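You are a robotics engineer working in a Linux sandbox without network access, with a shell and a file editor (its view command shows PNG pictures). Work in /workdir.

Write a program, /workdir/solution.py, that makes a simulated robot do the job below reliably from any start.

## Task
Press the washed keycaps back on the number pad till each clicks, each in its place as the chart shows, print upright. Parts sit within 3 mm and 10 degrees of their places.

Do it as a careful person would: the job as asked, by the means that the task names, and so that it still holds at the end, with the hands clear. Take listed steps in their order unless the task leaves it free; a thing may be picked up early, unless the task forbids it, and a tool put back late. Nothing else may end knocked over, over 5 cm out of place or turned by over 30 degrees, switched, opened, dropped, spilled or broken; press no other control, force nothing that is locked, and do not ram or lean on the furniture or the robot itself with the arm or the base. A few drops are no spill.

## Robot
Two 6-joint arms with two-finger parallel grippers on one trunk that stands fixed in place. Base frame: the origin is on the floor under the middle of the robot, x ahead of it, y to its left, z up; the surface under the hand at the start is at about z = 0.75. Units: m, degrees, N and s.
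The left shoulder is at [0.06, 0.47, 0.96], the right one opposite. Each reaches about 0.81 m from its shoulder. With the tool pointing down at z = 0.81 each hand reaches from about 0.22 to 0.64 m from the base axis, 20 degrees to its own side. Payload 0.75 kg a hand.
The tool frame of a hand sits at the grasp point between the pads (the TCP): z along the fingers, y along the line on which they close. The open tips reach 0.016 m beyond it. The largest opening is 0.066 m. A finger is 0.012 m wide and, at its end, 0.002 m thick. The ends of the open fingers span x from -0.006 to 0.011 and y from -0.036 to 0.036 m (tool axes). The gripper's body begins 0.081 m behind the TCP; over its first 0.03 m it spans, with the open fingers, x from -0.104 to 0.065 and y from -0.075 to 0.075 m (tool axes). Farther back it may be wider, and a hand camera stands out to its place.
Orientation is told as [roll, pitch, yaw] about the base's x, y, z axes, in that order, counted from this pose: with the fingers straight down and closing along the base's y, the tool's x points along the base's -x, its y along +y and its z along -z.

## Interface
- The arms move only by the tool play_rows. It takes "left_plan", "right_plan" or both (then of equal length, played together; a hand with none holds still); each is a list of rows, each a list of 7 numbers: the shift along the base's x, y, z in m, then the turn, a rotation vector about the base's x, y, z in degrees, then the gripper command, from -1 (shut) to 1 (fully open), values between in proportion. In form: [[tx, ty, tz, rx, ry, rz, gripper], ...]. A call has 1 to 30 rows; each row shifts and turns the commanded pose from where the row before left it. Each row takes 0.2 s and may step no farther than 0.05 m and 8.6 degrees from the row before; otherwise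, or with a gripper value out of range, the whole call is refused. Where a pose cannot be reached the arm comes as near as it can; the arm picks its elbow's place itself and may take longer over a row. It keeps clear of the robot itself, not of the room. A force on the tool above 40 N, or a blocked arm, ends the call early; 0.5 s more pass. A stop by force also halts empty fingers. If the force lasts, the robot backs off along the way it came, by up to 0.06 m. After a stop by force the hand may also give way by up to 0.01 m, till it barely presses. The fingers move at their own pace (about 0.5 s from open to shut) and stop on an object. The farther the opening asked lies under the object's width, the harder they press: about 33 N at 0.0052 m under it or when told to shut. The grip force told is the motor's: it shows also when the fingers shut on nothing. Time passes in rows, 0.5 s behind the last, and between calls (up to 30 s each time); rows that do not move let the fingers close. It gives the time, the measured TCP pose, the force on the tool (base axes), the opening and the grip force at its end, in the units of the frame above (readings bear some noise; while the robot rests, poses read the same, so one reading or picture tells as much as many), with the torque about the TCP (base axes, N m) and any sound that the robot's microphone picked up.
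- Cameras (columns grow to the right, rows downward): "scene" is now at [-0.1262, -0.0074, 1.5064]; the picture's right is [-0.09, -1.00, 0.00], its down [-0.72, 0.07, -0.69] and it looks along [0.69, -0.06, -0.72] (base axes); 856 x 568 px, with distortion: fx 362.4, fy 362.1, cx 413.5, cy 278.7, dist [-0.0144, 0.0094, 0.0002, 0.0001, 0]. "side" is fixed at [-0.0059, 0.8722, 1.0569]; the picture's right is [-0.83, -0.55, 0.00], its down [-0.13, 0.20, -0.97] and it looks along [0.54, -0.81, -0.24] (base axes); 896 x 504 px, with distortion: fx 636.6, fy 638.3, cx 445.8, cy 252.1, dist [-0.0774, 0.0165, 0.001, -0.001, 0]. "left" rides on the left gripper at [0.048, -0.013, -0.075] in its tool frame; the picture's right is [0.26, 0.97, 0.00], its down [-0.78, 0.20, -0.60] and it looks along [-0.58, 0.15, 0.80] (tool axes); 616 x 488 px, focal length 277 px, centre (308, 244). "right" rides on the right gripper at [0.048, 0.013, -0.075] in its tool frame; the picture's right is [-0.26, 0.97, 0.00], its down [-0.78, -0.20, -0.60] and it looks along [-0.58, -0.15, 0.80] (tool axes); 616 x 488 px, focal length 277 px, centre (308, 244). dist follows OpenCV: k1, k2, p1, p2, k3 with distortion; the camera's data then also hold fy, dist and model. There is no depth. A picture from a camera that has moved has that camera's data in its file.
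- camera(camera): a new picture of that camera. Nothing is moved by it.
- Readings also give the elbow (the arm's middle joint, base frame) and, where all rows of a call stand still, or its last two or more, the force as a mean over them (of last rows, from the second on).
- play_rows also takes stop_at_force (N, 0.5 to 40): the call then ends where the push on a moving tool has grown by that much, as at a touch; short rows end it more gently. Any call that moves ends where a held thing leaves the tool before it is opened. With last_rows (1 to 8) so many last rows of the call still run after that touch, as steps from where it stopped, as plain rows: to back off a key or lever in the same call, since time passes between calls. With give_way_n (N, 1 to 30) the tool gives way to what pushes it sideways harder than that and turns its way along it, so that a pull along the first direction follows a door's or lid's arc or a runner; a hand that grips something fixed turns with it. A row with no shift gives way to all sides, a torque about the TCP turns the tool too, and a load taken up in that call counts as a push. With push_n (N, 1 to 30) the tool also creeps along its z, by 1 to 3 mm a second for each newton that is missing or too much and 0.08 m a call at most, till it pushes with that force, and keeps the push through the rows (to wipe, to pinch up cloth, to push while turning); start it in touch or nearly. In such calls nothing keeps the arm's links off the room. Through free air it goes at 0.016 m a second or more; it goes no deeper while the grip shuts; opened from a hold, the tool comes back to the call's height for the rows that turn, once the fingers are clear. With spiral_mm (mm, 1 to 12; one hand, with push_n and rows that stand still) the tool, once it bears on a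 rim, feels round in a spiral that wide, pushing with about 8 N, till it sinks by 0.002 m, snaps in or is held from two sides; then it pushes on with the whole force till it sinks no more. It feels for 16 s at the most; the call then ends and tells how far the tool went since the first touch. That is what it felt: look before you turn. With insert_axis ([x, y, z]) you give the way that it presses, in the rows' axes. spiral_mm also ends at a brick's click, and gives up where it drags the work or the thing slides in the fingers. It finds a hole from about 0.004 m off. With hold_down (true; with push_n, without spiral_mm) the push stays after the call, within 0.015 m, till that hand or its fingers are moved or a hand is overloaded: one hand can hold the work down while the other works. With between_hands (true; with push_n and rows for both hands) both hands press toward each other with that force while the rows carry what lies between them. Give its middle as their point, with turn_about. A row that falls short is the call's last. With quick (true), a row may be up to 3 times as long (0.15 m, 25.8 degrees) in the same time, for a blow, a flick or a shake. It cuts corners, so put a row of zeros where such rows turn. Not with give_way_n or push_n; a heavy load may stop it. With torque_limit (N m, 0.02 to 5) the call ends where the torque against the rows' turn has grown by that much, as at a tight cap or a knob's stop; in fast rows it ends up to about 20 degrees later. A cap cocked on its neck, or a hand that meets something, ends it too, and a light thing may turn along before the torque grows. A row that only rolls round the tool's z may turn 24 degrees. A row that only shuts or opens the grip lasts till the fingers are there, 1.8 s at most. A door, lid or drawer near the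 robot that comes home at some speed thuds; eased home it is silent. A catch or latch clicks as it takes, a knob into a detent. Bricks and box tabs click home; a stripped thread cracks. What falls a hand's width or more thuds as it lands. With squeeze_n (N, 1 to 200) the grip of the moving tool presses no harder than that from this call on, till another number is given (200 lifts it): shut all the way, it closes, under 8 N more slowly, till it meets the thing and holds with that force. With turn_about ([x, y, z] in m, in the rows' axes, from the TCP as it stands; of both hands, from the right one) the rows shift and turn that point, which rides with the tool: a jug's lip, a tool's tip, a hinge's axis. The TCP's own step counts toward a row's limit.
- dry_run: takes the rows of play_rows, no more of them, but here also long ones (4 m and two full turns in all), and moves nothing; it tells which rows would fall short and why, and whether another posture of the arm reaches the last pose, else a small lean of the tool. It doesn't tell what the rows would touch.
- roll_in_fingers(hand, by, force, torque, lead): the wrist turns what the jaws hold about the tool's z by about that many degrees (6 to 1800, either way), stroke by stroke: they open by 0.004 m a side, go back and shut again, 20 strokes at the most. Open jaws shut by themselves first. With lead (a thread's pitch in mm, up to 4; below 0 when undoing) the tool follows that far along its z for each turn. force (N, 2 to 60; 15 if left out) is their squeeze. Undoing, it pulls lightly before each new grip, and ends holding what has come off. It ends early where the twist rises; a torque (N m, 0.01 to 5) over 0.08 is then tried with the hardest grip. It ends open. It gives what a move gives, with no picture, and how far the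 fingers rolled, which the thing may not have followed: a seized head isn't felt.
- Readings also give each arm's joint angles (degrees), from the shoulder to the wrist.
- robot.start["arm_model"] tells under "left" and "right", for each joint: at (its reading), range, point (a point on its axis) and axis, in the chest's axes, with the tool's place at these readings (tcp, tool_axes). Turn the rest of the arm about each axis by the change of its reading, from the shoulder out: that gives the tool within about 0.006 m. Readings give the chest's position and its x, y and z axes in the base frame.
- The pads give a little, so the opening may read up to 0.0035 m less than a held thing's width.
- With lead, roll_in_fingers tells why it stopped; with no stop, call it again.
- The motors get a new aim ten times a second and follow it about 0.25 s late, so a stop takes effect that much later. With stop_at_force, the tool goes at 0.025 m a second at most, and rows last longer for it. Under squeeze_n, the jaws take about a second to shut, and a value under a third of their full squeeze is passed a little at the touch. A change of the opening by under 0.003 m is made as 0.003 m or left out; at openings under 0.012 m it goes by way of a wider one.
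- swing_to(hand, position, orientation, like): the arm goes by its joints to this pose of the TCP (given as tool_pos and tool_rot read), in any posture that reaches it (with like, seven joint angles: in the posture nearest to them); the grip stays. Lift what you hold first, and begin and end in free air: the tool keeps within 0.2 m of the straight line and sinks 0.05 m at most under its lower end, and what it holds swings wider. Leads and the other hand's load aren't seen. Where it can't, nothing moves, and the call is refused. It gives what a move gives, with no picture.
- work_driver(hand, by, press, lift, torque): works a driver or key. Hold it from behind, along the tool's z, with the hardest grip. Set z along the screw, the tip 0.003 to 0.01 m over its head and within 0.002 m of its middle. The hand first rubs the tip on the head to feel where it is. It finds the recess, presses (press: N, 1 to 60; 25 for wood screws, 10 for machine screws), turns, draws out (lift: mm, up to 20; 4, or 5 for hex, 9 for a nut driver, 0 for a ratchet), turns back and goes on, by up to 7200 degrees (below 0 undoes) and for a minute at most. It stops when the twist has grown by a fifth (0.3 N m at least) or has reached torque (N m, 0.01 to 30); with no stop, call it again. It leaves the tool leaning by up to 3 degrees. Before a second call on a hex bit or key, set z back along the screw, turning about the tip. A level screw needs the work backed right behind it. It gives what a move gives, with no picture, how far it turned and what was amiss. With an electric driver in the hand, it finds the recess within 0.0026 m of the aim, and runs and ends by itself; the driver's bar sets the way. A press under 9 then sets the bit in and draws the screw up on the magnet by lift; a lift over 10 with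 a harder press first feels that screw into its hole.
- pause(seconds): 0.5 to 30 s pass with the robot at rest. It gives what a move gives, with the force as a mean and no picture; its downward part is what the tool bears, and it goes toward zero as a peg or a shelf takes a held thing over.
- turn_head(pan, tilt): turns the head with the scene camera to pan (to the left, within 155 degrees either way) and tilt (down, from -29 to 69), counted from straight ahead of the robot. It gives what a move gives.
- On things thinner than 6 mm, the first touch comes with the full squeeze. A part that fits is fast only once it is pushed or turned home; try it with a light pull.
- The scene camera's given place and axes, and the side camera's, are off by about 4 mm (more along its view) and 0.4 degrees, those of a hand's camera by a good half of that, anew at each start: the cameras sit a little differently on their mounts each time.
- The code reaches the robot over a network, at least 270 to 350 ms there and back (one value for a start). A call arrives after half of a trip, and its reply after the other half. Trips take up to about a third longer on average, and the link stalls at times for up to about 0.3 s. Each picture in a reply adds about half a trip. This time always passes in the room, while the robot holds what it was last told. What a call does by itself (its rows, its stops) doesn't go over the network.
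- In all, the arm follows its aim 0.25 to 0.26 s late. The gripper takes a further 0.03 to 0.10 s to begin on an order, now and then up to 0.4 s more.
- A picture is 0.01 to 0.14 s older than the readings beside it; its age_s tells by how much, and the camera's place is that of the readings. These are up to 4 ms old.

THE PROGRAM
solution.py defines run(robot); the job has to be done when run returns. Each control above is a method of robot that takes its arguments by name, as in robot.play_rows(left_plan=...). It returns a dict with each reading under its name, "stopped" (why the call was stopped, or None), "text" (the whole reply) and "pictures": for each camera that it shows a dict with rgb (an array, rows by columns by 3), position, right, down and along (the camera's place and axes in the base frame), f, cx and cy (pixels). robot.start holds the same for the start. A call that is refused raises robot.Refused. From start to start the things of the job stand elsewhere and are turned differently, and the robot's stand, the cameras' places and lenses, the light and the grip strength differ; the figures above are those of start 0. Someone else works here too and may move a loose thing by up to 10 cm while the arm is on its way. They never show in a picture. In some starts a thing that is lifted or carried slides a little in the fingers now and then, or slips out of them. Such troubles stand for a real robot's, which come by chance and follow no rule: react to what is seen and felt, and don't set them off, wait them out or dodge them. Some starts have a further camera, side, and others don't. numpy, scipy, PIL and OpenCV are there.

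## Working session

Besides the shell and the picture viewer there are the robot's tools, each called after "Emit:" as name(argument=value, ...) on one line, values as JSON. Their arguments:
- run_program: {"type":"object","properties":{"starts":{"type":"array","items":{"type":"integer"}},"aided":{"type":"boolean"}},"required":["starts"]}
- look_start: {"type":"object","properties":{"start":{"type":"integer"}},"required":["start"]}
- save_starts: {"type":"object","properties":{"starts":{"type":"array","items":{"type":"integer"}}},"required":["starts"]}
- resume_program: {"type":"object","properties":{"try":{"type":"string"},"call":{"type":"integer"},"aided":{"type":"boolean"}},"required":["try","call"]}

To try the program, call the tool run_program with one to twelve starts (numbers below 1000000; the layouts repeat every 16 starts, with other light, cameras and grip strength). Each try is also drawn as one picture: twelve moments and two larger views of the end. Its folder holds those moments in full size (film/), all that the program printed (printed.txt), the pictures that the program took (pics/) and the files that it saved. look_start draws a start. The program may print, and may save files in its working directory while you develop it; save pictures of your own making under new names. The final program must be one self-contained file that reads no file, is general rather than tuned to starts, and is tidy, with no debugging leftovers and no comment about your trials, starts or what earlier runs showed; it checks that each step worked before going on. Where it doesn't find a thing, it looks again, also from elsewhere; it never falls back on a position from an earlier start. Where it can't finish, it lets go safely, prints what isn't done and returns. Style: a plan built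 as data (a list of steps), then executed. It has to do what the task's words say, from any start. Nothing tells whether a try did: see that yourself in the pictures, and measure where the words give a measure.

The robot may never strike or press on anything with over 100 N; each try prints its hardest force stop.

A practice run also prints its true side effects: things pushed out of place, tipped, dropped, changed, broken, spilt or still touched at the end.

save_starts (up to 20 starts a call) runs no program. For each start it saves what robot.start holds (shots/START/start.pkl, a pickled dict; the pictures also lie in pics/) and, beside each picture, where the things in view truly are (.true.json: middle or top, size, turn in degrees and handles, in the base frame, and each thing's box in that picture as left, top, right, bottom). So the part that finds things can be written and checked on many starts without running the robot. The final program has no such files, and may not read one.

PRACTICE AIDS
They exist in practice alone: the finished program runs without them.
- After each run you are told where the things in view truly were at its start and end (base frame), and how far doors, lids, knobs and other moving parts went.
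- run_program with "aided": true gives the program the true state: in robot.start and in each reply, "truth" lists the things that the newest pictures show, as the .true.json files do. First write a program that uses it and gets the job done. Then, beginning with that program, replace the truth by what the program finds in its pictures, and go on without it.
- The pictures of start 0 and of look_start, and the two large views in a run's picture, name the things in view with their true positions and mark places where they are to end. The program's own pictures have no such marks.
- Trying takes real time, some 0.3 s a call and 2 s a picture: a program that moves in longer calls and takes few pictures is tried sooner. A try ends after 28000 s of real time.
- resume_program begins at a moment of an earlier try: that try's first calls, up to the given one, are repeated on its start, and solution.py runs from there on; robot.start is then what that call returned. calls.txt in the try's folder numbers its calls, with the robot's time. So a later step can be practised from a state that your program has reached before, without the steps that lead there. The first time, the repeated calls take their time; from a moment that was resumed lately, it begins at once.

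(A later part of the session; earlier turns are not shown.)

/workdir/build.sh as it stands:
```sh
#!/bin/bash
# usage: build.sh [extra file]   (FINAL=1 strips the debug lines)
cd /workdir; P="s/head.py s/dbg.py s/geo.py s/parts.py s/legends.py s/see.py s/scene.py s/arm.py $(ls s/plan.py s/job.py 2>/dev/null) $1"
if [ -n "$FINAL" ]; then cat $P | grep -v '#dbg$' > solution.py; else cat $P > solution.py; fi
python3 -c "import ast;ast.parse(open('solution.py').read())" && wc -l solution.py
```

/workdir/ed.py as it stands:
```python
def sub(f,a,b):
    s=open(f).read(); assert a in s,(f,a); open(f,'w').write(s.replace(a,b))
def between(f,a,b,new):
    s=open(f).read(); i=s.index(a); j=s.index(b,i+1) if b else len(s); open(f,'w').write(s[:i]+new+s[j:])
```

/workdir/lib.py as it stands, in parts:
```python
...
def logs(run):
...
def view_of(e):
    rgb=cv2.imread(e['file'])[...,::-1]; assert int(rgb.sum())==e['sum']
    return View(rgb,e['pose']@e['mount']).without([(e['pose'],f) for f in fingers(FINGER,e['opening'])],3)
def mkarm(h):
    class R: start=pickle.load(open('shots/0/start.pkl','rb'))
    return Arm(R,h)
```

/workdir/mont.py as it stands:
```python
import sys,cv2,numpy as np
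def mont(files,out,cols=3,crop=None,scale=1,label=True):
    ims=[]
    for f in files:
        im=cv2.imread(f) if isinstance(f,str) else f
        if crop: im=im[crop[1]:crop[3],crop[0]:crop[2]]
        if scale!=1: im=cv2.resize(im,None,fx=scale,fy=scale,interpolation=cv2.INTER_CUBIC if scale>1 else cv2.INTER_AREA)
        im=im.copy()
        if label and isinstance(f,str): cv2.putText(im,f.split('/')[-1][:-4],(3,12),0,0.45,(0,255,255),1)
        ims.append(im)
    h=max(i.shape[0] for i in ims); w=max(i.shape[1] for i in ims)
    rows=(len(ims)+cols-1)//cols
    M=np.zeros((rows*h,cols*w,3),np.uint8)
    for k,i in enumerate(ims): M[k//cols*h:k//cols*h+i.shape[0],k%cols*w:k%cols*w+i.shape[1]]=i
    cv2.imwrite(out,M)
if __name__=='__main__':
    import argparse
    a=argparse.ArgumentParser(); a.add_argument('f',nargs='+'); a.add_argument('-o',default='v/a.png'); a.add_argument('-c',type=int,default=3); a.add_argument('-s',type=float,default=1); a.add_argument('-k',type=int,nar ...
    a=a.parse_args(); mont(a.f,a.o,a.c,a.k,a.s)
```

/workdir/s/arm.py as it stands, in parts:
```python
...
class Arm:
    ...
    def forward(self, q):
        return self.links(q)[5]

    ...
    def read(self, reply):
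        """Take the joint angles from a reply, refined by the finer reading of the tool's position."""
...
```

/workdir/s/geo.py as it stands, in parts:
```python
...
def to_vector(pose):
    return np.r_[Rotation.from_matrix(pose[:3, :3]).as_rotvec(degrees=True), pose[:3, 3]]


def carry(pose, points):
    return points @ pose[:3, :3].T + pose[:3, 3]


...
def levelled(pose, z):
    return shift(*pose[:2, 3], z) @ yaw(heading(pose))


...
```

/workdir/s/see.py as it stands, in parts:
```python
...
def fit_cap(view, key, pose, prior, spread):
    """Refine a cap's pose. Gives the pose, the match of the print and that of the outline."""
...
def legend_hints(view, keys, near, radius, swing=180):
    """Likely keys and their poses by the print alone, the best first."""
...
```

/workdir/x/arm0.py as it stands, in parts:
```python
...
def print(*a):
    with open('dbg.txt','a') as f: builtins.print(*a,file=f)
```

```bash
cd /workdir && cat > a3.py <<'E'
exec(open('lib.py').read())
for run in sys.argv[1:]:
    L=logs(run); arm={h:mkarm(h) for h in ('left','right')}
    for i,e in enumerate(L):
        if e['kind']=='held' and L[i-2]['kind']=='move' and L[i-3]['kind']=='move':
            up,n=L[i-2],L[i-3]; a=arm[up['hand']]
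            p0,p1=a.forward(n['end']),a.forward(up['start'])
            d=carry(p1,TIP)-carry(p0,TIP); tip=carry(inv(e['pose'])@L[i-1]['pose'],TIP)
            print(run[-6:],'%-6s'%e['key'],up['hand'][0],'r %3.0f z %3.0f'%(norm((p0[:3,3]-a.shoulder)[:2]),carry(p0,TIP)[2]),'moved(tool y, z)',np.array([d@p0[:3,1],d[2]]),'tip',tip,'dq',np.degrees(up['start']-n['end']))
E
python a3.py 021_start0 021_start1 021_start2
```

```text
start0 five   l r 410 z 762 moved(tool y, z) [0.28 0.16] tip [ 0.08 -0.5  -5.09] dq [ 0.02 -0.01 -0.02  0.01 -0.11  0.  ]
start0 two    l r 349 z 763 moved(tool y, z) [0.03 0.52] tip [ 0.08  0.09 -4.51] dq [-0.   -0.01 -0.13 -0.    0.28  0.  ]
start0 eight  r r 504 z 764 moved(tool y, z) [-0.03  0.14] tip [ 1.34  0.1  -4.7 ] dq [ 0.   -0.02 -0.   -0.    0.01  0.  ]
start0 eight  l r 550 z 758 moved(tool y, z) [0.76 0.03] tip [ 0.11 -0.24 -4.42] dq [ 0.08 -0.01  0.03 -0.01  0.43 -0.4 ]
start0 four   r r 484 z 764 moved(tool y, z) [0.06 0.33] tip [-0.03 -0.31 -4.32] dq [ 0.   -0.02 -0.04  0.    0.07 -0.1 ]
start0 six    r r 451 z 763 moved(tool y, z) [-0.45  0.33] tip [ 0.1   0.23 -4.89] dq [ 0.   -0.02 -0.05  0.   -0.03  0.  ]
start0 six    l r 475 z 758 moved(tool y, z) [0.23 0.23] tip [-0.17  0.01 -3.83] dq [ 0.1  -0.03  0.02 -0.3   0.13  0.4 ]
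start0 one    r r 529 z 764 moved(tool y, z) [-0.46  0.78] tip [ 0.93  0.13 -4.13] dq [ 0.03 -0.03 -0.1  -0.09  0.07  0.  ]
start1 five   l r 395 z 761 moved(tool y, z) [-0.05  0.03] tip [ 1.98  0.01 -4.78] dq [-0.03  0.01 -0.09  0.43  0.09 -0.1 ]
start1 two    l r 338 z 762 moved(tool y, z) [-0.08 -0.11] tip [ 2.78  0.08 -4.09] dq [-0.07  0.02 -0.05  0.31  0.01 -0.6 ]
start2 five   l r 406 z 763 moved(tool y, z) [-0.99  0.23] tip [ 0.44  0.11 -4.72] dq [-0.01 -0.02 -0.02 -0.   -0.21  0.  ]
start2 two    l r 346 z 763 moved(tool y, z) [-0.11  0.13] tip [-0.07  0.09 -4.  ] dq [-0.   -0.02 -0.01 -0.    0.    0.  ]
start2 eight  r r 517 z 762 moved(tool y, z) [-0.16  0.27] tip [-0.    2.13 -4.6 ] dq [ 0.01 -0.08  0.11  0.   -0.2   0.2 ]
start2 eight  l r 548 z 755 moved(tool y, z) [0.61 1.28] tip [ 0.06 -0.45 -3.2 ] dq [-0.    0.02 -0.31  0.1   0.18  0.  ]
start2 four   r r 499 z 764 moved(tool y, z) [ 0.95 -0.73] tip [-0.05  0.13 -4.74] dq [-0.01 -0.01  0.19  0.2  -0.1  -0.4 ]
start2 four   l r 545 z 754 moved(tool y, z) [-1.31  0.02] tip [-0.19  0.19 -4.67] dq [ 0.02 -0.01  0.01 -0.09 -0.38  0.  ]
start2 six    r r 469 z 763 moved(tool y, z) [0.66 0.32] tip [ 0.09 -0.56 -4.26] dq [ 0.08 -0.03 -0.01 -0.11  0.2   0.3 ]
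start2 six    l r 474 z 755 moved(tool y, z) [-0.17  0.87] tip [-1.84 -0.1  -4.92] dq [-0.01 -0.04 -0.12 -0.    0.17  0.2 ]
start2 one    r r 546 z 764 moved(tool y, z) [-0.02  0.24] tip [ 1.92  0.07 -3.45] dq [-0.   -0.08  0.11  0.   -0.1   0.  ]
start2 one    l r 545 z 755 moved(tool y, z) [-0.83  0.67] tip [ 0.23  0.2  -3.58] dq [ 0.   -0.06 -0.02 -0.1  -0.13  0.2 ]
start2 three  l r 409 z 763 moved(tool y, z) [-0.68  0.07] tip [-0.12  1.62 -4.14] dq [ 0.02  0.   -0.03  0.1  -0.12  0.  ]
start2 seven  r r 452 z 765 moved(tool y, z) [-0.15 -0.39] tip [-0.04 -1.8  -3.73] dq [-0.01  0.    0.11  0.2   0.01  0.2 ]
start2 seven  l r 497 z 757 moved(tool y, z) [-0.62  0.15] tip [ 0.17 -3.1  -3.03] dq [ 0.01 -0.07  0.13 -0.29 -0.18  0.2 ]
start2 nine   l r 347 z 763 moved(tool y, z) [-0.05  0.18] tip [ 0.06 -0.22 -4.33] dq [-0.06 -0.01 -0.03  0.01  0.09 -0.3 ]
start2 slash  r r 493 z 765 moved(tool y, z) [ 0.08 -0.01] tip [-0.16 -2.69 -3.48] dq [ 0.02 -0.    0.01  0.01  0.    0.  ]
start2 slash  l r 497 z 756 moved(tool y, z) [0.4  0.93] tip [ 0.11 -4.12 -1.62] dq [-0.01 -0.02 -0.15  0.09  0.37  0.  ]
start2 star   l r 463 z 761 moved(tool y, z) [-1.19  0.21] tip [-0.16 -0.1  -5.12] dq [-0.   -0.01 -0.03  0.    0.38  0.  ]
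start2 lock   l r 425 z 763 moved(tool y, z) [-0.24  0.33] tip [ 0.12  0.3  -3.34] dq [ 0.01 -0.06  0.02 -0.1  -0.2   0.  ]
start2 minus  r r 539 z 761 moved(tool y, z) [1.01 1.97] tip [-0.1  -2.14 -4.98] dq [ 0.13 -0.21  0.   -0.12  0.31  0.2 ]
start2 minus  l r 549 z 754 moved(tool y, z) [-0.19 -0.37] tip [-0.06 -0.15 -4.04] dq [ 0.01 -0.02  0.1  -0.1  -0.19  0.3 ]
start2 dot    r r 574 z 763 moved(tool y, z) [ 0.52 -0.39] tip [-0.06  0.12 -4.23] dq [ 0.02 -0.06  0.21 -0.09 -0.1   0.2 ]
start2 dot    l r 498 z 755 moved(tool y, z) [-0.29  0.08] tip [-0.16  3.15 -4.86] dq [ 0.   -0.08  0.15 -0.19 -0.17  0.2 ]
start2 zero   r r 408 z 764 moved(tool y, z) [0.19 0.17] tip [ 2.59  0.12 -4.29] dq [ 0.08 -0.07  0.1  -0.21 -0.01  0.3 ]
start2 zero   l r 498 z 756 moved(tool y, z) [-0.32  0.32] tip [ 3.31  0.14 -4.24] dq [ 0.   -0.08  0.09 -0.1  -0.12  0.1 ]
start2 plus   l r 465 z 763 moved(tool y, z) [-0.97 -0.73] tip [-0.3  -0.05 -4.75] dq [-0.01  0.01  0.13 -0.21  0.02  0.2 ]
start2 enter  l r 473 z 762 moved(tool y, z) [ 0.46 -0.08] tip [-0.03 -0.04 -4.39] dq [ 0.05 -0.01  0.03 -0.32 -0.08  0.4 ]
```

```bash
cd /workdir && cat > t10.py <<'E'
exec(open('lib.py').read())
VERB=False
cases=[]
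for run in ['021_start0','021_start1','021_start2']:
    L=logs(run)
    for i,e in enumerate(L):
        if e['kind']=='held' and L[i-2]['kind']=='move' and L[i-3]['kind']=='move':
            looks=[x for x in L[:i-1] if x['kind']=='look'][-2:]
            a=mkarm(L[i-1]['hand']); true=a.forward(L[i-2]['start'])@inv(L[i-1]['pose'])@e['pose']
            ride=(a.forward(L[i-2]['start'])-a.forward(L[i-3]['end']))[2,3]
            cases.append((e['key'],[view_of(l) for l in looks],true,view_of(L[i-1]),e['pose']))
def trial(name,f):
    out=[];sh=[];hd=[]
    for key,views,true,hv,hp in cases:
        r=[]
        for v in views:
            v=copy.copy(v); hint=legend_hints(v,[key],levelled(true,true[2,3]),12,20)[0][1]; v.rgb=f(v)
            p,m,s=fit_cap(v,key,hint,hint,(3,3,30,30,30,10)); r+=[(p-true)[2,3],s]
        v=copy.copy(hv); v.rgb=f(v); p,m,s=fit_cap(v,key,hp,hp,(3,3,3,1.5,1.5,1.5)); hd.append([*to_vector(inv(hp)@p),s])
        out.append(r+[true[2,3]<763.5])
    o=np.array(out); t=o[:,4]>0
    for n,m in (('table',t),('tray',~t)): print(name,n,m.sum(),'far z %.2f±%.2f share min %.2f | near z %.2f±%.2f share min %.2f'%(o[m,0].mean(),o[m,0].std(),o[m,1].min(),o[m,2].mean(),o[m,2].std(),o[m,3].min()))
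    print('   held',np.mean(hd,0),np.std(hd,0))
trial('rgb',lambda v:v.rgb)
for k in 2,4,6:
    trial('chroma%d'%k,lambda v:v.rgb@np.float32([[.58,.58,.58],[.5*k,.5*k,-k],[.6*k,-.6*k,0]]).T)
E
OMP_NUM_THREADS=1 python t10.py; python t8.py 021_start2 100:slash 102:slash 103:slash
```

```text
rgb table 11 far z -0.80±0.75 share min 0.51 | near z -0.18±0.40 share min 0.75
rgb tray 25 far z -1.78±1.21 share min 0.67 | near z -0.47±0.43 share min 0.67
   held [0.01 0.03 0.   0.   0.   0.   0.97] [0.33 0.11 0.16 0.01 0.03 0.02 0.05]
chroma2 table 11 far z -0.94±0.58 share min 0.70 | near z -0.21±0.40 share min 0.80
chroma2 tray 25 far z -1.73±1.05 share min 0.76 | near z -0.43±0.41 share min 0.74
   held [ 0.03  0.01 -0.01 -0.   -0.01  0.    0.98] [0.33 0.12 0.17 0.02 0.03 0.07 0.04]
chroma4 table 11 far z -1.09±0.53 share min 0.75 | near z -0.23±0.40 share min 0.86
chroma4 tray 25 far z -1.64±0.89 share min 0.80 | near z -0.40±0.41 share min 0.76
   held [ 0.05 -0.02 -0.02 -0.01 -0.01  0.01  0.98] [0.36 0.16 0.19 0.04 0.04 0.13 0.04]
chroma6 table 11 far z -1.16±0.48 share min 0.80 | near z -0.24±0.40 share min 0.90
chroma6 tray 25 far z -1.49±0.65 share min 0.86 | near z -0.38±0.41 share min 0.77
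   held [ 0.07 -0.03 -0.02 -0.01 -0.02  0.01  0.98] [0.39 0.18 0.19 0.04 0.04 0.13 0.03]
100:slash [   1.58  -16.16  -90.22  422.32 -133.99  726.8 ] 0.86 0.92 print only [ 415.49 -131.22  755.23]
100:slash [ -11.5    16.97   87.65  417.25 -125.48  768.94] 0.83 0.68 print only [ 419.03 -126.21  761.86]
100:slash [  -2.44   21.39   85.59  419.82 -126.93  763.78] 0.62 0.59 print only [ 419.04 -126.23  761.74]
102:slash [   3.5   -15.16  -90.89  422.24 -132.41  725.77] 0.88 0.97 print only [ 415.77 -130.9   752.26]
102:slash [ -10.57   15.88   87.49  417.54 -125.81  766.33] 0.81 0.62 print only [ 418.67 -126.06  761.78]
102:slash [   0.38   -7.72 -109.11  411.36 -127.84  759.01] 0.35 0.34 print only [ 408.68 -127.45  771.81]
103:slash [  -0.92    0.73  -89.99  413.73 -128.81  768.54] 0.96 0.87 print only [ 414.69 -128.89  765.83]
103:slash [   1.32    2.7    89.91  421.47 -124.51  761.26] 0.75 0.39 print only [ 419.43 -124.31  767.03]
103:slash [  15.38   -1.45 -150.98  400.43 -124.41  780.4 ] 0.2 0.1 print only [ 395.04 -124.04  799.53]
```

View /workdir/v/a.png

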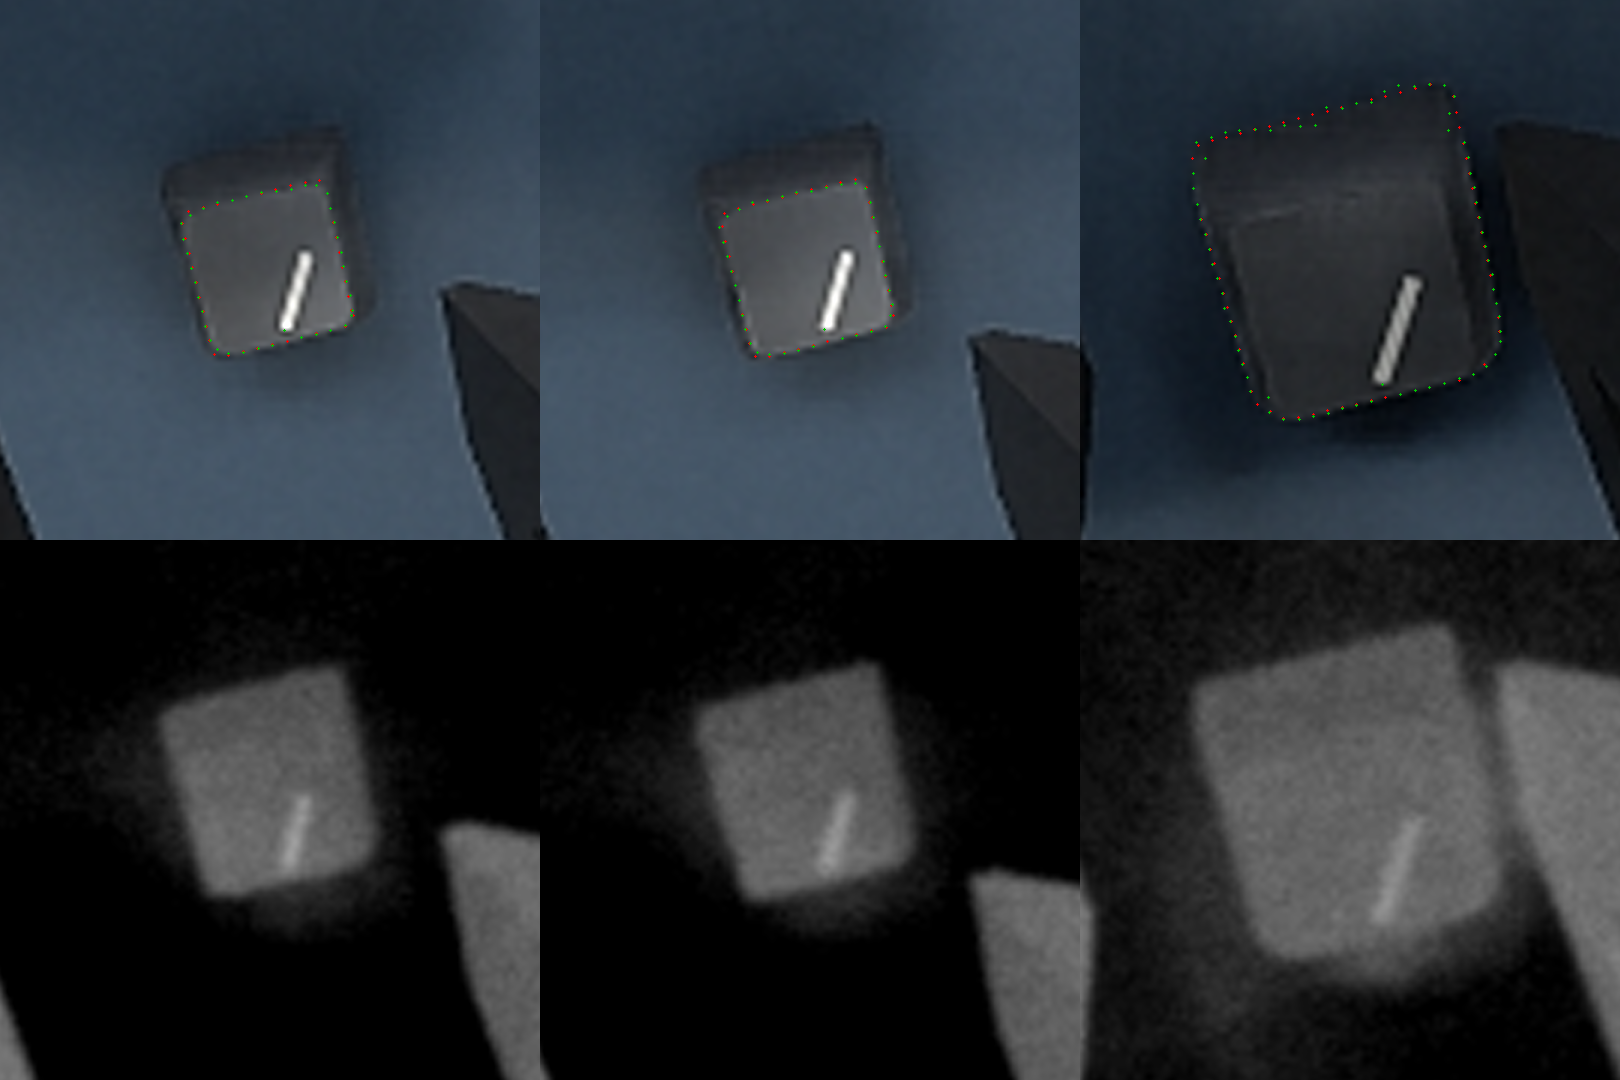

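```bash
cd /workdir && python - <<'E'
from ed import *
sub('s/plan.py',"(6 / in_sight if in_sight else np.inf)","6 / (in_sight + 0.4)")
E
./build.sh
```

```text
1271 solution.py
```

Emit:
run_program(starts=[0,1,3,4,5,6])

```text
start 0: the program ran to its end; ended at 1426 s after 741 calls; force stops 1, the hardest at 40 N; side effects: none; picture: runs/025_start0/film.png
truly, at the start (base frame, m): number pad middle [0.454, 0.139, 0.758], turned -14.0 degrees; lock keycap middle [0.465, 0.353, 0.76], turned -102.0 degrees; slash keycap middle [0.386, -0.116, 0.76], turned -88.0 degrees; star keycap middle [0.523, 0.482, 0.76], turned -101.0 degrees; minus keycap middle [0.445, -0.112, 0.76], turned -17.0 degrees; seven keycap middle [0.386, -0.179, 0.76], turned -97.0 degrees; eight keycap middle [0.506, -0.235, 0.76], turned -77.0 degrees; nine keycap middle [0.404, 0.414, 0.76], turned 168.0 degrees; plus keycap middle [0.522, 0.411, 0.76], turned -104.0 degrees; four keycap middle [0.443, -0.175, 0.76], turned -86.0 degrees; five keycap middle [0.468, 0.484, 0.76], turned -96.0 degrees; six keycap middle [0.448, -0.238, 0.76], turned 4.0 degrees; one keycap middle [0.5, -0.172, 0.76], turned -65.0 degrees; two keycap middle [0.408, 0.481, 0.76], turned -68.0 degrees; three keycap middle [0.467, 0.417, 0.76], turned -177.0 degrees; enter keycap middle [0.523, 0.351, 0.76], turned -75.0 degrees
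truly, at the end (base frame, m): number pad middle [0.408, 0.07, 0.758], turned -135.0 degrees; lock keycap middle [0.452, 0.067, 0.778], turned -135.0 degrees; slash keycap middle [0.439, 0.053, 0.778], turned -135.0 degrees; star keycap middle [0.425, 0.04, 0.778], turned -136.0 degrees; minus keycap middle [0.412, 0.026, 0.778], turned -135.0 degrees; seven keycap middle [0.492, 0.195, 0.759], turned 34.0 degrees; eight keycap middle [0.425, 0.067, 0.778], turned -135.0 degrees; nine keycap middle [0.503, -0.002, 0.759], turned -176.0 degrees; plus keycap middle [0.289, -0.005, 0.756], turned 152.0 degrees; four keycap middle [0.425, 0.094, 0.778], turned -135.0 degrees; five keycap middle [0.412, 0.08, 0.778], turned -136.0 degrees; six keycap middle [0.398, 0.067, 0.778], turned -135.0 degrees; one keycap middle [0.412, 0.107, 0.778], turned -135.0 degrees; two keycap middle [0.398, 0.093, 0.778], turned -135.0 degrees; three keycap middle [0.385, 0.08, 0.778], turned -135.0 degrees; enter keycap middle [0.364, 0.073, 0.778], turned -135.0 degrees
trouble: the pad is not where it was
trouble: the left arm was stopped in row 4 (left hand): the force on the tool passed its limit at 4
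trouble: the plus cap does not sit in the fingers as it should
trouble: the plus cap does not sit in the fingers as it should
trouble: the plus cap does not sit in the fingers as it should
done 16

start 1: the program crashed; ended at 708 s after 414 calls; force stops 1, the hardest at 40 N; side effects: none; picture: runs/025_start1/film.png
truly, at the start (base frame, m): number pad middle [0.455, -0.009, 0.758], turned -21.0 degrees; lock keycap middle [0.456, 0.274, 0.76], turned -100.0 degrees; slash keycap middle [0.412, -0.233, 0.76], turned -100.0 degrees; star keycap middle [0.509, 0.404, 0.76], turned -99.0 degrees; minus keycap middle [0.47, -0.242, 0.76], turned -29.0 degrees; seven keycap middle [0.399, -0.294, 0.76], turned -109.0 degrees; eight keycap middle [0.504, -0.375, 0.76], turned -89.0 degrees; nine keycap middle [0.392, 0.333, 0.76], turned 170.0 degrees; plus keycap middle [0.51, 0.333, 0.76], turned -102.0 degrees; four keycap middle [0.455, -0.303, 0.76], turned -99.0 degrees; five keycap middle [0.453, 0.405, 0.76], turned -94.0 degrees; six keycap middle [0.447, -0.365, 0.76], turned -8.0 degrees; one keycap middle [0.511, -0.312, 0.76], turned -77.0 degrees; two keycap middle [0.394, 0.4, 0.76], turned -66.0 degrees; three keycap middle [0.455, 0.338, 0.76], turned -175.0 degrees; enter keycap middle [0.513, 0.274, 0.76], turned -73.0 degrees
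truly, at the end (base frame, m): number pad middle [0.434, -0.036, 0.765], turned -23.0 degrees; lock keycap middle [0.422, 0.004, 0.788], turned -23.0 degrees; slash keycap middle [0.412, -0.233, 0.76], turned -100.0 degrees; star keycap middle [0.446, 0.114, 0.756], turned -28.0 degrees; minus keycap middle [0.47, -0.242, 0.76], turned -29.0 degrees; seven keycap middle [0.399, -0.294, 0.76], turned -109.0 degrees; eight keycap middle [0.504, -0.375, 0.76], turned -89.0 degrees; nine keycap middle [0.392, 0.333, 0.76], turned 170.0 degrees; plus keycap middle [0.51, 0.333, 0.76], turned -102.0 degrees; four keycap middle [0.407, -0.031, 0.786], turned -23.0 degrees; five keycap middle [0.575, 0.097, 0.759], turned -111.0 degrees; six keycap middle [0.442, -0.045, 0.783], turned -22.0 degrees; one keycap middle [0.511, -0.312, 0.76], turned -77.0 degrees; two keycap middle [0.394, 0.4, 0.76], turned -66.0 degrees; three keycap middle [0.455, 0.338, 0.76], turned -175.0 degrees; enter keycap middle [0.513, 0.274, 0.76], turned -73.0 degrees
ey):
       ~~~~~~~~~~~~^^^^^^^^^^
  File "solution.py", line 1076, in line_up
    arm.approach(self.holding(arm, self.hover(arm, over) @ over @ shift(0, 0, -2)), 9)
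                                   ~~~~~~~~~~^^^^^^^^^^^
  File "solution.py", line 1065, in hover
    arm.go(raised(self.holding(arm, self.pads[arm] @ over)))
    ~~~~~~^^^^^^^^^^^^^^^^^^^^^^^^^^^^^^^^^^^^^^^^^^^^^^^^^^
  File "solution.py", line 717, in go
    self.move(self.inverse(pose), pace)
    ~~~~~~~~~^^^^^^^^^^^^^^^^^^^^^^^^^^
  File "solution.py", line 713, in move
    self.play([*aims, aims[-1], aims[-1], self.forward(goal + middle)])
    ~~~~~~~~~^^^^^^^^^^^^^^^^^^^^^^^^^^^^^^^^^^^^^^^^^^^^^^^^^^^^^^^^^^
  File "solution.py", line 682, in play
    self.play_rows(rows, **options)
    ~~~~~~~~~~~~~~^^^^^^^^^^^^^^^^^
  File "solution.py", line 688, in play_rows
    self.call(self.robot.play_rows, **{self.hand + '_plan': rows[first:first + 30]}, **options)
    ~~~~~~~~~^^^^^^^^^^^^^^^^^^^^^^^^^^^^^^^^^^^^^^^^^^^^^^^^^^^^^^^^^^^^^^^^^^^^^^^^^^^^^^^^^^
  File "solution.py", line 665, in call
    raise Trouble(f'the {self.hand} arm was {reply["stopped"]}')
<run_path>.Trouble: the right arm was stopped in row 4 (right hand): the force on the tool passed its limit at 40 N (the readings are from after the stop); the commanded pose is now the measured one

During handling of the above exception, another exception occurred:

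Traceback (most recent call last):
  File "solution.py", line 1200, in run
    job.recover()
    ~~~~~~~~~~~^^
  File "solution.py", line 1167, in recover
    arm.get_clear()
    ~~~~~~~~~~~~~^^
  File "solution.py", line 754, in get_clear
    self.play_rows([[0, 0, 0.01, 0, 0, 0]] * 2 + [[0, 0, 0.03, 0, 0, 0]] * 4)
    ~~~~~~~~~~~~~~^^^^^^^^^^^^^^^^^^^^^^^^^^^^^^^^^^^^^^^^^^^^^^^^^^^^^^^^^^^
  File "solution.py", line 688, in play_rows
    self.call(self.robot.play_rows, **{self.hand + '_plan': rows[first:first + 30]}, **options)
    ~~~~~~~~~^^^^^^^^^^^^^^^^^^^^^^^^^^^^^^^^^^^^^^^^^^^^^^^^^^^^^^^^^^^^^^^^^^^^^^^^^^^^^^^^^^
  File "solution.py", line 665, in call
    raise Trouble(f'the {self.hand} arm was {reply["stopped"]}')
<run_path>.Trouble: the right arm was stopped in row 6 (right hand): the arm was blocked; the commanded pose is now the measured one

start 3: the program crashed; ended at 1534 s after 768 calls; force stops 0; side effects: none; picture: runs/025_start3/film.png
truly, at the start (base frame, m): number pad middle [0.567, 0.15, 0.758], turned -53.0 degrees; lock keycap middle [0.558, 0.358, 0.76], turned -101.0 degrees; slash keycap middle [0.516, -0.132, 0.76], turned -96.0 degrees; star keycap middle [0.613, 0.487, 0.76], turned -100.0 degrees; minus keycap middle [0.575, -0.136, 0.76], turned -25.0 degrees; seven keycap middle [0.508, -0.194, 0.76], turned -105.0 degrees; eight keycap middle [0.618, -0.266, 0.76], turned -85.0 degrees; nine keycap middle [0.495, 0.418, 0.76], turned 169.0 degrees; plus keycap middle [0.613, 0.416, 0.76], turned -103.0 degrees; four keycap middle [0.564, -0.198, 0.76], turned -94.0 degrees; five keycap middle [0.557, 0.489, 0.76], turned -95.0 degrees; six keycap middle [0.561, -0.261, 0.76], turned -4.0 degrees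; one keycap middle [0.621, -0.203, 0.76], turned -73.0 degrees; two keycap middle [0.498, 0.484, 0.76], turned -67.0 degrees; three keycap middle [0.558, 0.422, 0.76], turned -176.0 degrees; enter keycap middle [0.615, 0.357, 0.76], turned -74.0 degrees
truly, at the end (base frame, m): number pad middle [0.577, 0.133, 0.758], turned -119.0 degrees; lock keycap middle [0.621, 0.142, 0.778], turned -119.0 degrees; slash keycap middle [0.611, 0.125, 0.778], turned -119.0 degrees; star keycap middle [0.444, 0.201, 0.756], turned -87.0 degrees; minus keycap middle [0.593, 0.092, 0.778], turned -121.0 degrees; seven keycap middle [0.56, 0.115, 0.78], turned -72.0 degrees; eight keycap middle [0.595, 0.134, 0.778], turned -119.0 degrees; nine keycap middle [0.583, 0.109, 0.778], turned -137.0 degrees; plus keycap middle [0.638, 0.045, 0.756], turned 133.0 degrees; four keycap middle [0.587, 0.16, 0.778], turned -119.0 degrees; five keycap middle [0.578, 0.144, 0.778], turned -119.0 degrees; six keycap middle [0.569, 0.127, 0.778], turned -120.0 degrees; one keycap middle [0.571, 0.17, 0.778], turned -118.0 degrees; two keycap middle [0.498, 0.486, 0.76], turned -67.0 degrees; three keycap middle [0.552, 0.136, 0.778], turned -117.0 degrees; enter keycap middle [0.535, 0.125, 0.778], turned -120.0 degrees
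trouble: the star cap does not sit in the fingers as it should
trouble: the star cap does not sit in the fingers as it should
trouble: the star cap does not sit in the fingers as it should
trouble: the two cap is not where it was
trouble: the two cap is not to be found
trouble: the left arm was stopped in row 3 (left hand): the held thing left the tool; the commanded
Traceback (most recent call last):
  File "solution.py", line 1200, in run
    job.recover()
    ~~~~~~~~~~~^^
  File "solution.py", line 1167, in recover
    arm.get_clear()
    ~~~~~~~~~~~~~^^
  File "solution.py", line 755, in get_clear
    self.swing(shift(0, 0, 20) @ self.pose)
    ~~~~~~~~~~^^^^^^^^^^^^^^^^^^^^^^^^^^^^^
  File "solution.py", line 671, in swing
    self.call(self.robot.swing_to, hand=self.hand, position=(pose[:3, 3] / 1000).tolist(),
    ~~~~~~~~~^^^^^^^^^^^^^^^^^^^^^^^^^^^^^^^^^^^^^^^^^^^^^^^^^^^^^^^^^^^^^^^^^^^^^^^^^^^^^
  File "solution.py", line 660, in call
    raise Trouble(f'a move of the {self.hand} arm was refused: {refusal}') from None
<run_path>.Trouble: a move of the left arm was refused: it found no way there; nothing moved

start 4: the program ran to its end; ended at 1640 s after 826 calls; force stops 0; side effects: none; picture: runs/025_start4/film.png
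truly, at the start (base frame, m): number pad middle [0.539, 0.185, 0.758], turned -5.0 degrees; lock keycap middle [0.51, 0.394, 0.76], turned -98.0 degrees; slash keycap middle [0.445, -0.022, 0.76], turned -100.0 degrees; star keycap middle [0.561, 0.526, 0.76], turned -98.0 degrees; minus keycap middle [0.504, -0.03, 0.76], turned -29.0 degrees; seven keycap middle [0.433, -0.083, 0.76], turned -109.0 degrees; eight keycap middle [0.538, -0.164, 0.76], turned -89.0 degrees; nine keycap middle [0.445, 0.452, 0.76], turned 172.0 degrees; plus keycap middle [0.564, 0.455, 0.76], turned -101.0 degrees; four keycap middle [0.489, -0.091, 0.76], turned -98.0 degrees; five keycap middle [0.505, 0.525, 0.76], turned -92.0 degrees; six keycap middle [0.481, -0.154, 0.76], turned -8.0 degrees; one keycap middle [0.545, -0.101, 0.76], turned -77.0 degrees; two keycap middle [0.445, 0.518, 0.76], turned -65.0 degrees; three keycap middle [0.508, 0.458, 0.76], turned -173.0 degrees; enter keycap middle [0.568, 0.395, 0.76], turned -71.0 degrees
truly, at the end (base frame, m): number pad middle [0.532, 0.189, 0.758], turned -3.0 degrees; lock keycap middle [0.506, 0.225, 0.778], turned -3.0 degrees; slash keycap middle [0.525, 0.224, 0.778], turned -3.0 degrees; star keycap middle [0.544, 0.223, 0.778], turned -3.0 degrees; minus keycap middle [0.563, 0.221, 0.778], turned -3.0 degrees; seven keycap middle [0.505, 0.206, 0.778], turned -4.0 degrees; eight keycap middle [0.524, 0.205, 0.778], turned -4.0 degrees; nine keycap middle [0.543, 0.204, 0.778], turned -3.0 degrees; plus keycap middle [0.561, 0.193, 0.779], turned -5.0 degrees; four keycap middle [0.504, 0.187, 0.778], turned -4.0 degrees; five keycap middle [0.523, 0.186, 0.778], turned -3.0 degrees; six keycap middle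 [0.542, 0.185, 0.778], turned -3.0 degrees; one keycap middle [0.503, 0.168, 0.778], turned -3.0 degrees; two keycap middle [0.522, 0.167, 0.778], turned -3.0 degrees; three keycap middle [0.541, 0.165, 0.778], turned -3.0 degrees; enter keycap middle [0.559, 0.155, 0.778], turned -2.0 degrees
trouble: the slash cap is not where it was
trouble: the slash cap is not where it was
trouble: the pad is not where it was
trouble: the zero cap is not where it was
trouble: the eight cap is not where it was
trouble: the left arm was stopped in row 1 (left hand): the held thing left the tool; the commanded
trouble: the left arm was stopped in row 1 (left hand): the held thing left the tool; the commanded
trouble: the plus cap did not click

start 5: the program ran to its end; ended at 1359 s after 663 calls; force stops 1, the hardest at 40 N; side effects: pad plus is still touched; picture: runs/025_start5/film.png
truly, at the start (base frame, m): number pad middle [0.439, 0.025, 0.758], turned 78.0 degrees; lock keycap middle [0.465, 0.203, 0.76], turned -102.0 degrees; slash keycap middle [0.405, -0.267, 0.76], turned -90.0 degrees; star keycap middle [0.523, 0.332, 0.76], turned -101.0 degrees; minus keycap middle [0.464, -0.265, 0.76], turned -18.0 degrees; seven keycap middle [0.404, -0.33, 0.76], turned -98.0 degrees; eight keycap middle [0.523, -0.389, 0.76], turned -78.0 degrees; nine keycap middle [0.404, 0.264, 0.76], turned 168.0 degrees; plus keycap middle [0.522, 0.261, 0.76], turned -104.0 degrees; four keycap middle [0.461, -0.327, 0.76], turned -88.0 degrees; five keycap middle [0.468, 0.334, 0.76], turned -96.0 degrees; six keycap middle [0.465, -0.391, 0.76], turned 3.0 degrees; one keycap middle [0.518, -0.326, 0.76], turned -66.0 degrees; two keycap middle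 [0.408, 0.331, 0.76], turned -68.0 degrees; three keycap middle [0.467, 0.267, 0.76], turned -177.0 degrees; enter keycap middle [0.523, 0.201, 0.76], turned -75.0 degrees
truly, at the end (base frame, m): number pad middle [0.471, -0.137, 0.758], turned 110.0 degrees; lock keycap middle [0.448, -0.175, 0.778], turned 111.0 degrees; slash keycap middle [0.442, -0.157, 0.778], turned 110.0 degrees; star keycap middle [0.435, -0.14, 0.778], turned 109.0 degrees; minus keycap middle [0.429, -0.122, 0.778], turned 110.0 degrees; seven keycap middle [0.466, -0.169, 0.778], turned 108.0 degrees; eight keycap middle [0.46, -0.151, 0.778], turned 110.0 degrees; nine keycap middle [0.453, -0.133, 0.778], turned 110.0 degrees; plus keycap middle [0.449, -0.01, 0.826], turned 97.0 degrees; four keycap middle [0.484, -0.162, 0.778], turned 110.0 degrees; five keycap middle [0.478, -0.144, 0.778], turned 109.0 degrees; six keycap middle [0.26, -0.128, 0.756], turned 106.0 degrees; one keycap middle [0.502, -0.156, 0.778], turned 112.0 degrees; two keycap middle [0.495, -0.138, 0.778], turned 112.0 degrees; three keycap middle [0.489, -0.12, 0.778], turned 111.0 degrees; enter keycap middle [0.491, -0.099, 0.778], turned 109.0 degrees
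trouble: the six cap is not where it was
trouble: the left arm was stopped in row 5 (left hand): the held thing left the tool; the commanded
trouble: the six cap is not to be found
trouble: the left arm was stopped in row 5 (left hand): the held thing left the tool; the commanded
trouble: the enter cap is not where it was
trouble: the two cap cannot be brought there in this grip
trouble: the right arm was stopped in row 5 (right hand): the force on the tool passed its limit at
trouble: the pad is not where it was

start 6: the program ran to its end; ended at 1735 s after 908 calls; force stops 1, the hardest at 44 N; side effects: pad plus is still touched; pad enter is still touched; picture: runs/025_start6/film.png
truly, at the start (base frame, m): number pad middle [0.485, 0.102, 0.758], turned 57.0 degrees; lock keycap middle [0.5, 0.391, 0.76], turned -105.0 degrees; slash keycap middle [0.44, -0.125, 0.76], turned -89.0 degrees; star keycap middle [0.565, 0.517, 0.76], turned -104.0 degrees; minus keycap middle [0.499, -0.122, 0.76], turned -17.0 degrees; seven keycap middle [0.44, -0.188, 0.76], turned -97.0 degrees; eight keycap middle [0.559, -0.245, 0.76], turned -77.0 degrees; nine keycap middle [0.442, 0.456, 0.76], turned 165.0 degrees; plus keycap middle [0.56, 0.446, 0.76], turned -107.0 degrees; four keycap middle [0.496, -0.184, 0.76], turned -87.0 degrees; five keycap middle [0.509, 0.522, 0.76], turned -99.0 degrees; six keycap middle [0.501, -0.247, 0.76], turned 4.0 degrees; one keycap middle [0.553, -0.182, 0.76], turned -65.0 degrees; two keycap middle [0.449, 0.522, 0.76], turned -71.0 degrees; three keycap middle [0.505, 0.455, 0.76], turned -180.0 degrees; enter keycap middle [0.558, 0.386, 0.76], turned -78.0 degrees
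truly, at the end (base frame, m): number pad middle [0.449, 0.131, 0.784], turned 59.0 degrees; lock keycap middle [0.405, 0.123, 0.804], turned 60.0 degrees; slash keycap middle [0.415, 0.14, 0.805], turned 62.0 degrees; star keycap middle [0.425, 0.156, 0.805], turned 59.0 degrees; minus keycap middle [0.434, 0.173, 0.806], turned 59.0 degrees; seven keycap middle [0.422, 0.114, 0.804], turned 59.0 degrees; eight keycap middle [0.559, -0.245, 0.76], turned -77.0 degrees; nine keycap middle [0.441, 0.146, 0.805], turned 59.0 degrees; plus keycap middle [0.46, 0.156, 0.813], turned 59.0 degrees; four keycap middle [0.438, 0.104, 0.803], turned 60.0 degrees; five keycap middle [0.448, 0.12, 0.804], turned 60.0 degrees; six keycap middle [0.457, 0.137, 0.804], turned 59.0 degrees; one keycap middle [0.454, 0.094, 0.803], turned 60.0 degrees; two keycap middle [0.413, -0.002, 0.756], turned 57.0 degrees; three keycap middle [0.474, 0.127, 0.804], turned 60.0 degrees; enter keycap middle [0.492, 0.139, 0.804], turned 59.0 degrees
trouble: the four cap is not where it was
trouble: the left arm was stopped in row 1 (left hand): the held thing left the tool; the commanded
trouble: the eight cap is not where it was
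trouble: the fingers missed the eight cap
trouble: the pad is not where it was
trouble: the left arm was stopped in row 7 (left hand): the force on the tool passed its limit at 4
trouble: the two cap did not find its stem
trouble: the pad is not where it was
```

```bash
cd /workdir; cat > sm.sh <<'E'
#!/bin/bash
# compact summary of a run's log
awk '/^ROUTE/{printf "\n%d %s %s %s q%s l%s %s", NR,$2,$4,substr($5,1,1),$6,$7,($8=="None"?"":"relay")} /crowded/{printf " CROWD"} /held /&&/tip/{d=$NF; sub(/\]/,"",d); if(d=="")d=$(NF-1); printf " d%s m%s",d,$4} /press /{printf " p%s%s",$2,($NF=="click"?"*":"")} /RETRY/{printf " RETRY"} /NO CLICK/{$1="";$2="";$3="";printf " NOCLICK%s",$0} /FINGERTIP/{printf " TIP"} /^TROUBLE/{printf " !%d:%s",NR,substr($0,9,70)} /heard/{printf " {%s}",$0} END{print ""}' runs/$1/dbg.txt | sed 's/  */ /g'
E
chmod +x sm.sh; for s in 0 1 3; do echo "== $s"; ./sm.sh 025_start$s; done
```

```text
== 0

47 four 7.2 r q90 l0 relay d-9.35 m0.89
59 four 0.7 l q270 l0 d-8.9 m0.91 p22*
93 six 7.2 r q90 l0 relay d-9.01 m0.95
107 six 0.7 l q0 l0 d-8.64 m0.91 p22*
132 lock 0.7 l q90 l0 d-8.5 m0.95 p22*
166 star 2.3 l q0 l0 d-9.65 m0.93 p22 p29 d-12.19 m0.91 NOCLICK [0.3 0.24 0.19] TIP p22*
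201 dot 7.5 r q270 l5 relay d-9.76 m0.94
214 dot 0.4 l q270 l0 d-9.01 m0.90 p22*
251 five 1.3 l q0 l0 d-9.52 m0.95 p22*
289 slash 7.6 r q180 l0 relay d-9.4 m0.93
303 slash 1.1 l q0 l0 d-9.5 m0.79 p22*
335 minus 8.1 r q90 l0 relay d-8.8 m0.94
349 minus 1.7 l q0 l-5 d-7.94 m0.76 p22*
376 zero 7.8 r q180 l0 relay d-9.15 m0.96
389 zero 1.3 l q180 l5 d-8.79 m0.91 p22 p29*
423 seven 7.3 r q180 l0 relay d-9.26 m0.93
435 seven 0.8 l q90 l0 d-8.36 m0.89 p22*
465 nine 1.1 l q90 l5 d-8.62 m0.95 p22 p29*
492 one 8.0 r q180 l5 relay d-8.81 m0.96
504 one 0.6 l q270 l0 d-9.89 m0.93 p22*
531 three 0.7 l q270 l0 d-8.13 m0.94 p22*
563 enter 2.5 l q0 l-5 d-8.47 m0.87 p22 p29*
591 eight 13.8 r q180 l5 relay d-9.18 m0.96
604 eight 5.8 l q90 l0 CROWD d-4.71 m0.93 p22* !628:the pad is not where it was { NOTE ['heard: pop, pop', 'stops so far: 1, the hardest at 40 N', 'stopped in row 4 (left hand): the force on the tool passed its limit at 40 N (the readings are from after the stop); the commanded pose is now the measured one'] 49.6 [457.84 41.76 795.92]} !658:the left arm was stopped in row 4 (left hand): the force on the tool p { NOTE ['heard: thud', 'stops so far: 1, the hardest at 40 N'] 66.0 [457.91 133.97 855.89]}
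671 two 6.1 l q180 l0 CROWD d-5.92 m0.93 p22*
729 plus 12.3 l q90 l-20 CROWD d-3.45 m0.89 d-3.81 m0.61 !756:the plus cap does not sit in the fingers as it should
770 plus 9.0 l q90 l-20 CROWD d-2.57 m0.87 d-2.91 m0.61 !795:the plus cap does not sit in the fingers as it should
809 plus 9.0 l q90 l-20 CROWD d-2.83 m0.85 d-3.16 m0.60 !832:the plus cap does not sit in the fingers as it should
== 1

46 four 2.2 r q90 l-10 d-8.48 m0.92 p22*
72 six 2.3 r q270 l10 d-7.71 m0.94 p22 p29*
100 lock 0.8 l q90 l5 d-9.54 m0.92 p22*
127 star 4.0 l q0 l-15 d-8.37 m0.92 p22 p29 d-10.54 m0.89 NOCLICK [-1.3 -2.41 3.81] RETRY d-9.71 m0.70 RETRY RETRY !235:the star cap did not find its stem
241 star 2.9 l q0 l-15 d-6.82 m0.67 RETRY RETRY d-2.34 m0.67 RETRY !353:the star cap did not find its stem
359 star 3.0 l q0 l-15 d-6.43 m0.92 d-6.66 m0.69 RETRY RETRY d-2.86 m0.71 RETRY !458:the star cap did not find its stem
463 dot 2.6 r q270 l10 d-8.71 m0.85 d-6.4 m0.85 p22*
491 five 2.7 l q180 l15 d-5.72 m0.96 { NOTE ['heard: thud', 'stopped in row 28 (left hand): the held thing left the tool; the commanded pose is now the measured one'] 0.0 [516.25 172.89 831.52]} !505:the left arm was stopped in row 28 (left hand): the held thing left th
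524 five 4.3 r q180 l15 d-10.53 m0.75 !534:the right arm was stopped in row 4 (right hand): the force on the tool
== 3

50 four 7.7 r q90 l-5 relay d-8.9 m0.96
63 four 0.9 l q270 l0 d-10.24 m0.94 p22*
91 six 8.7 r q90 l0 relay d-8.41 m0.95
104 six 2.2 l q0 l-10 d-8.59 m0.95 p22 p29*
150 lock 1.2 l q90 l-5 d-8.87 m0.94 p22*
178 star 4.6 l q0 l-15 d-6.82 m0.94 d-6.61 m0.55 !194:the star cap does not sit in the fingers as it should
200 star 2.9 l q0 l-15 d-7.87 m0.79 d-8.09 m0.55 !213:the star cap does not sit in the fingers as it should
219 star 2.9 l q0 l-15 d-8.49 m0.82 d-8.62 m0.59 !231:the star cap does not sit in the fingers as it should
237 dot 18.7 r q270 l30 relay d-7.35 m0.95
250 dot 1.8 l q0 l-10 d-9.08 m0.93 p22*
285 five 1.7 l q0 l-5 d-8.89 m0.96 p22*
312 slash 9.0 r q270 l5 relay d-8.5 m0.95
325 slash 2.0 l q180 l10 d-9.23 m0.95 p22*
351 minus 13.2 r q270 l15 relay d-8.78 m0.95
364 minus 4.3 l q0 l-20 d-6.56 m0.79 p22 p29*
392 zero 7.8 r q180 l0 relay d-7.5 m0.96
409 zero 1.4 l q0 l0 d-8.79 m0.97 p22*
436 seven 7.1 r q180 l0 relay d-8.35 m0.93
451 seven 0.7 l q90 l0 d-8.84 m0.95 p22*
477 nine 7.1 l q270 l20 d-8.5 m0.96 p22*
513 one 11.0 r q90 l-20 relay d-6.03 m0.95
530 one 0.7 l q270 l0 d-8.54 m0.94 p22*
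573 three 2.8 l q270 l10 d-7.98 m0.95 p22*
609 enter 3.0 l q0 l-10 d-7.78 m0.80 p22 p29*
656 eight 14.5 r q270 l10 relay d-8.14 m0.96
670 eight 6.6 l q90 l-5 CROWD d-3.55 m0.96 p22 p29*
702 two 6.3 l q0 l0 CROWD !705:the two cap is not where it was { NOTE ['heard: pop, pop'] 65.60000000000001 [295.47 109.97 835.87]} !735:the two cap is not to be found
737 plus 8.5 l q0 l-15 CROWD d-1.87 m0.95 RETRY d-0.11 m0.80 !775:the left arm was stopped in row 3 (left hand): the held thing left the
```

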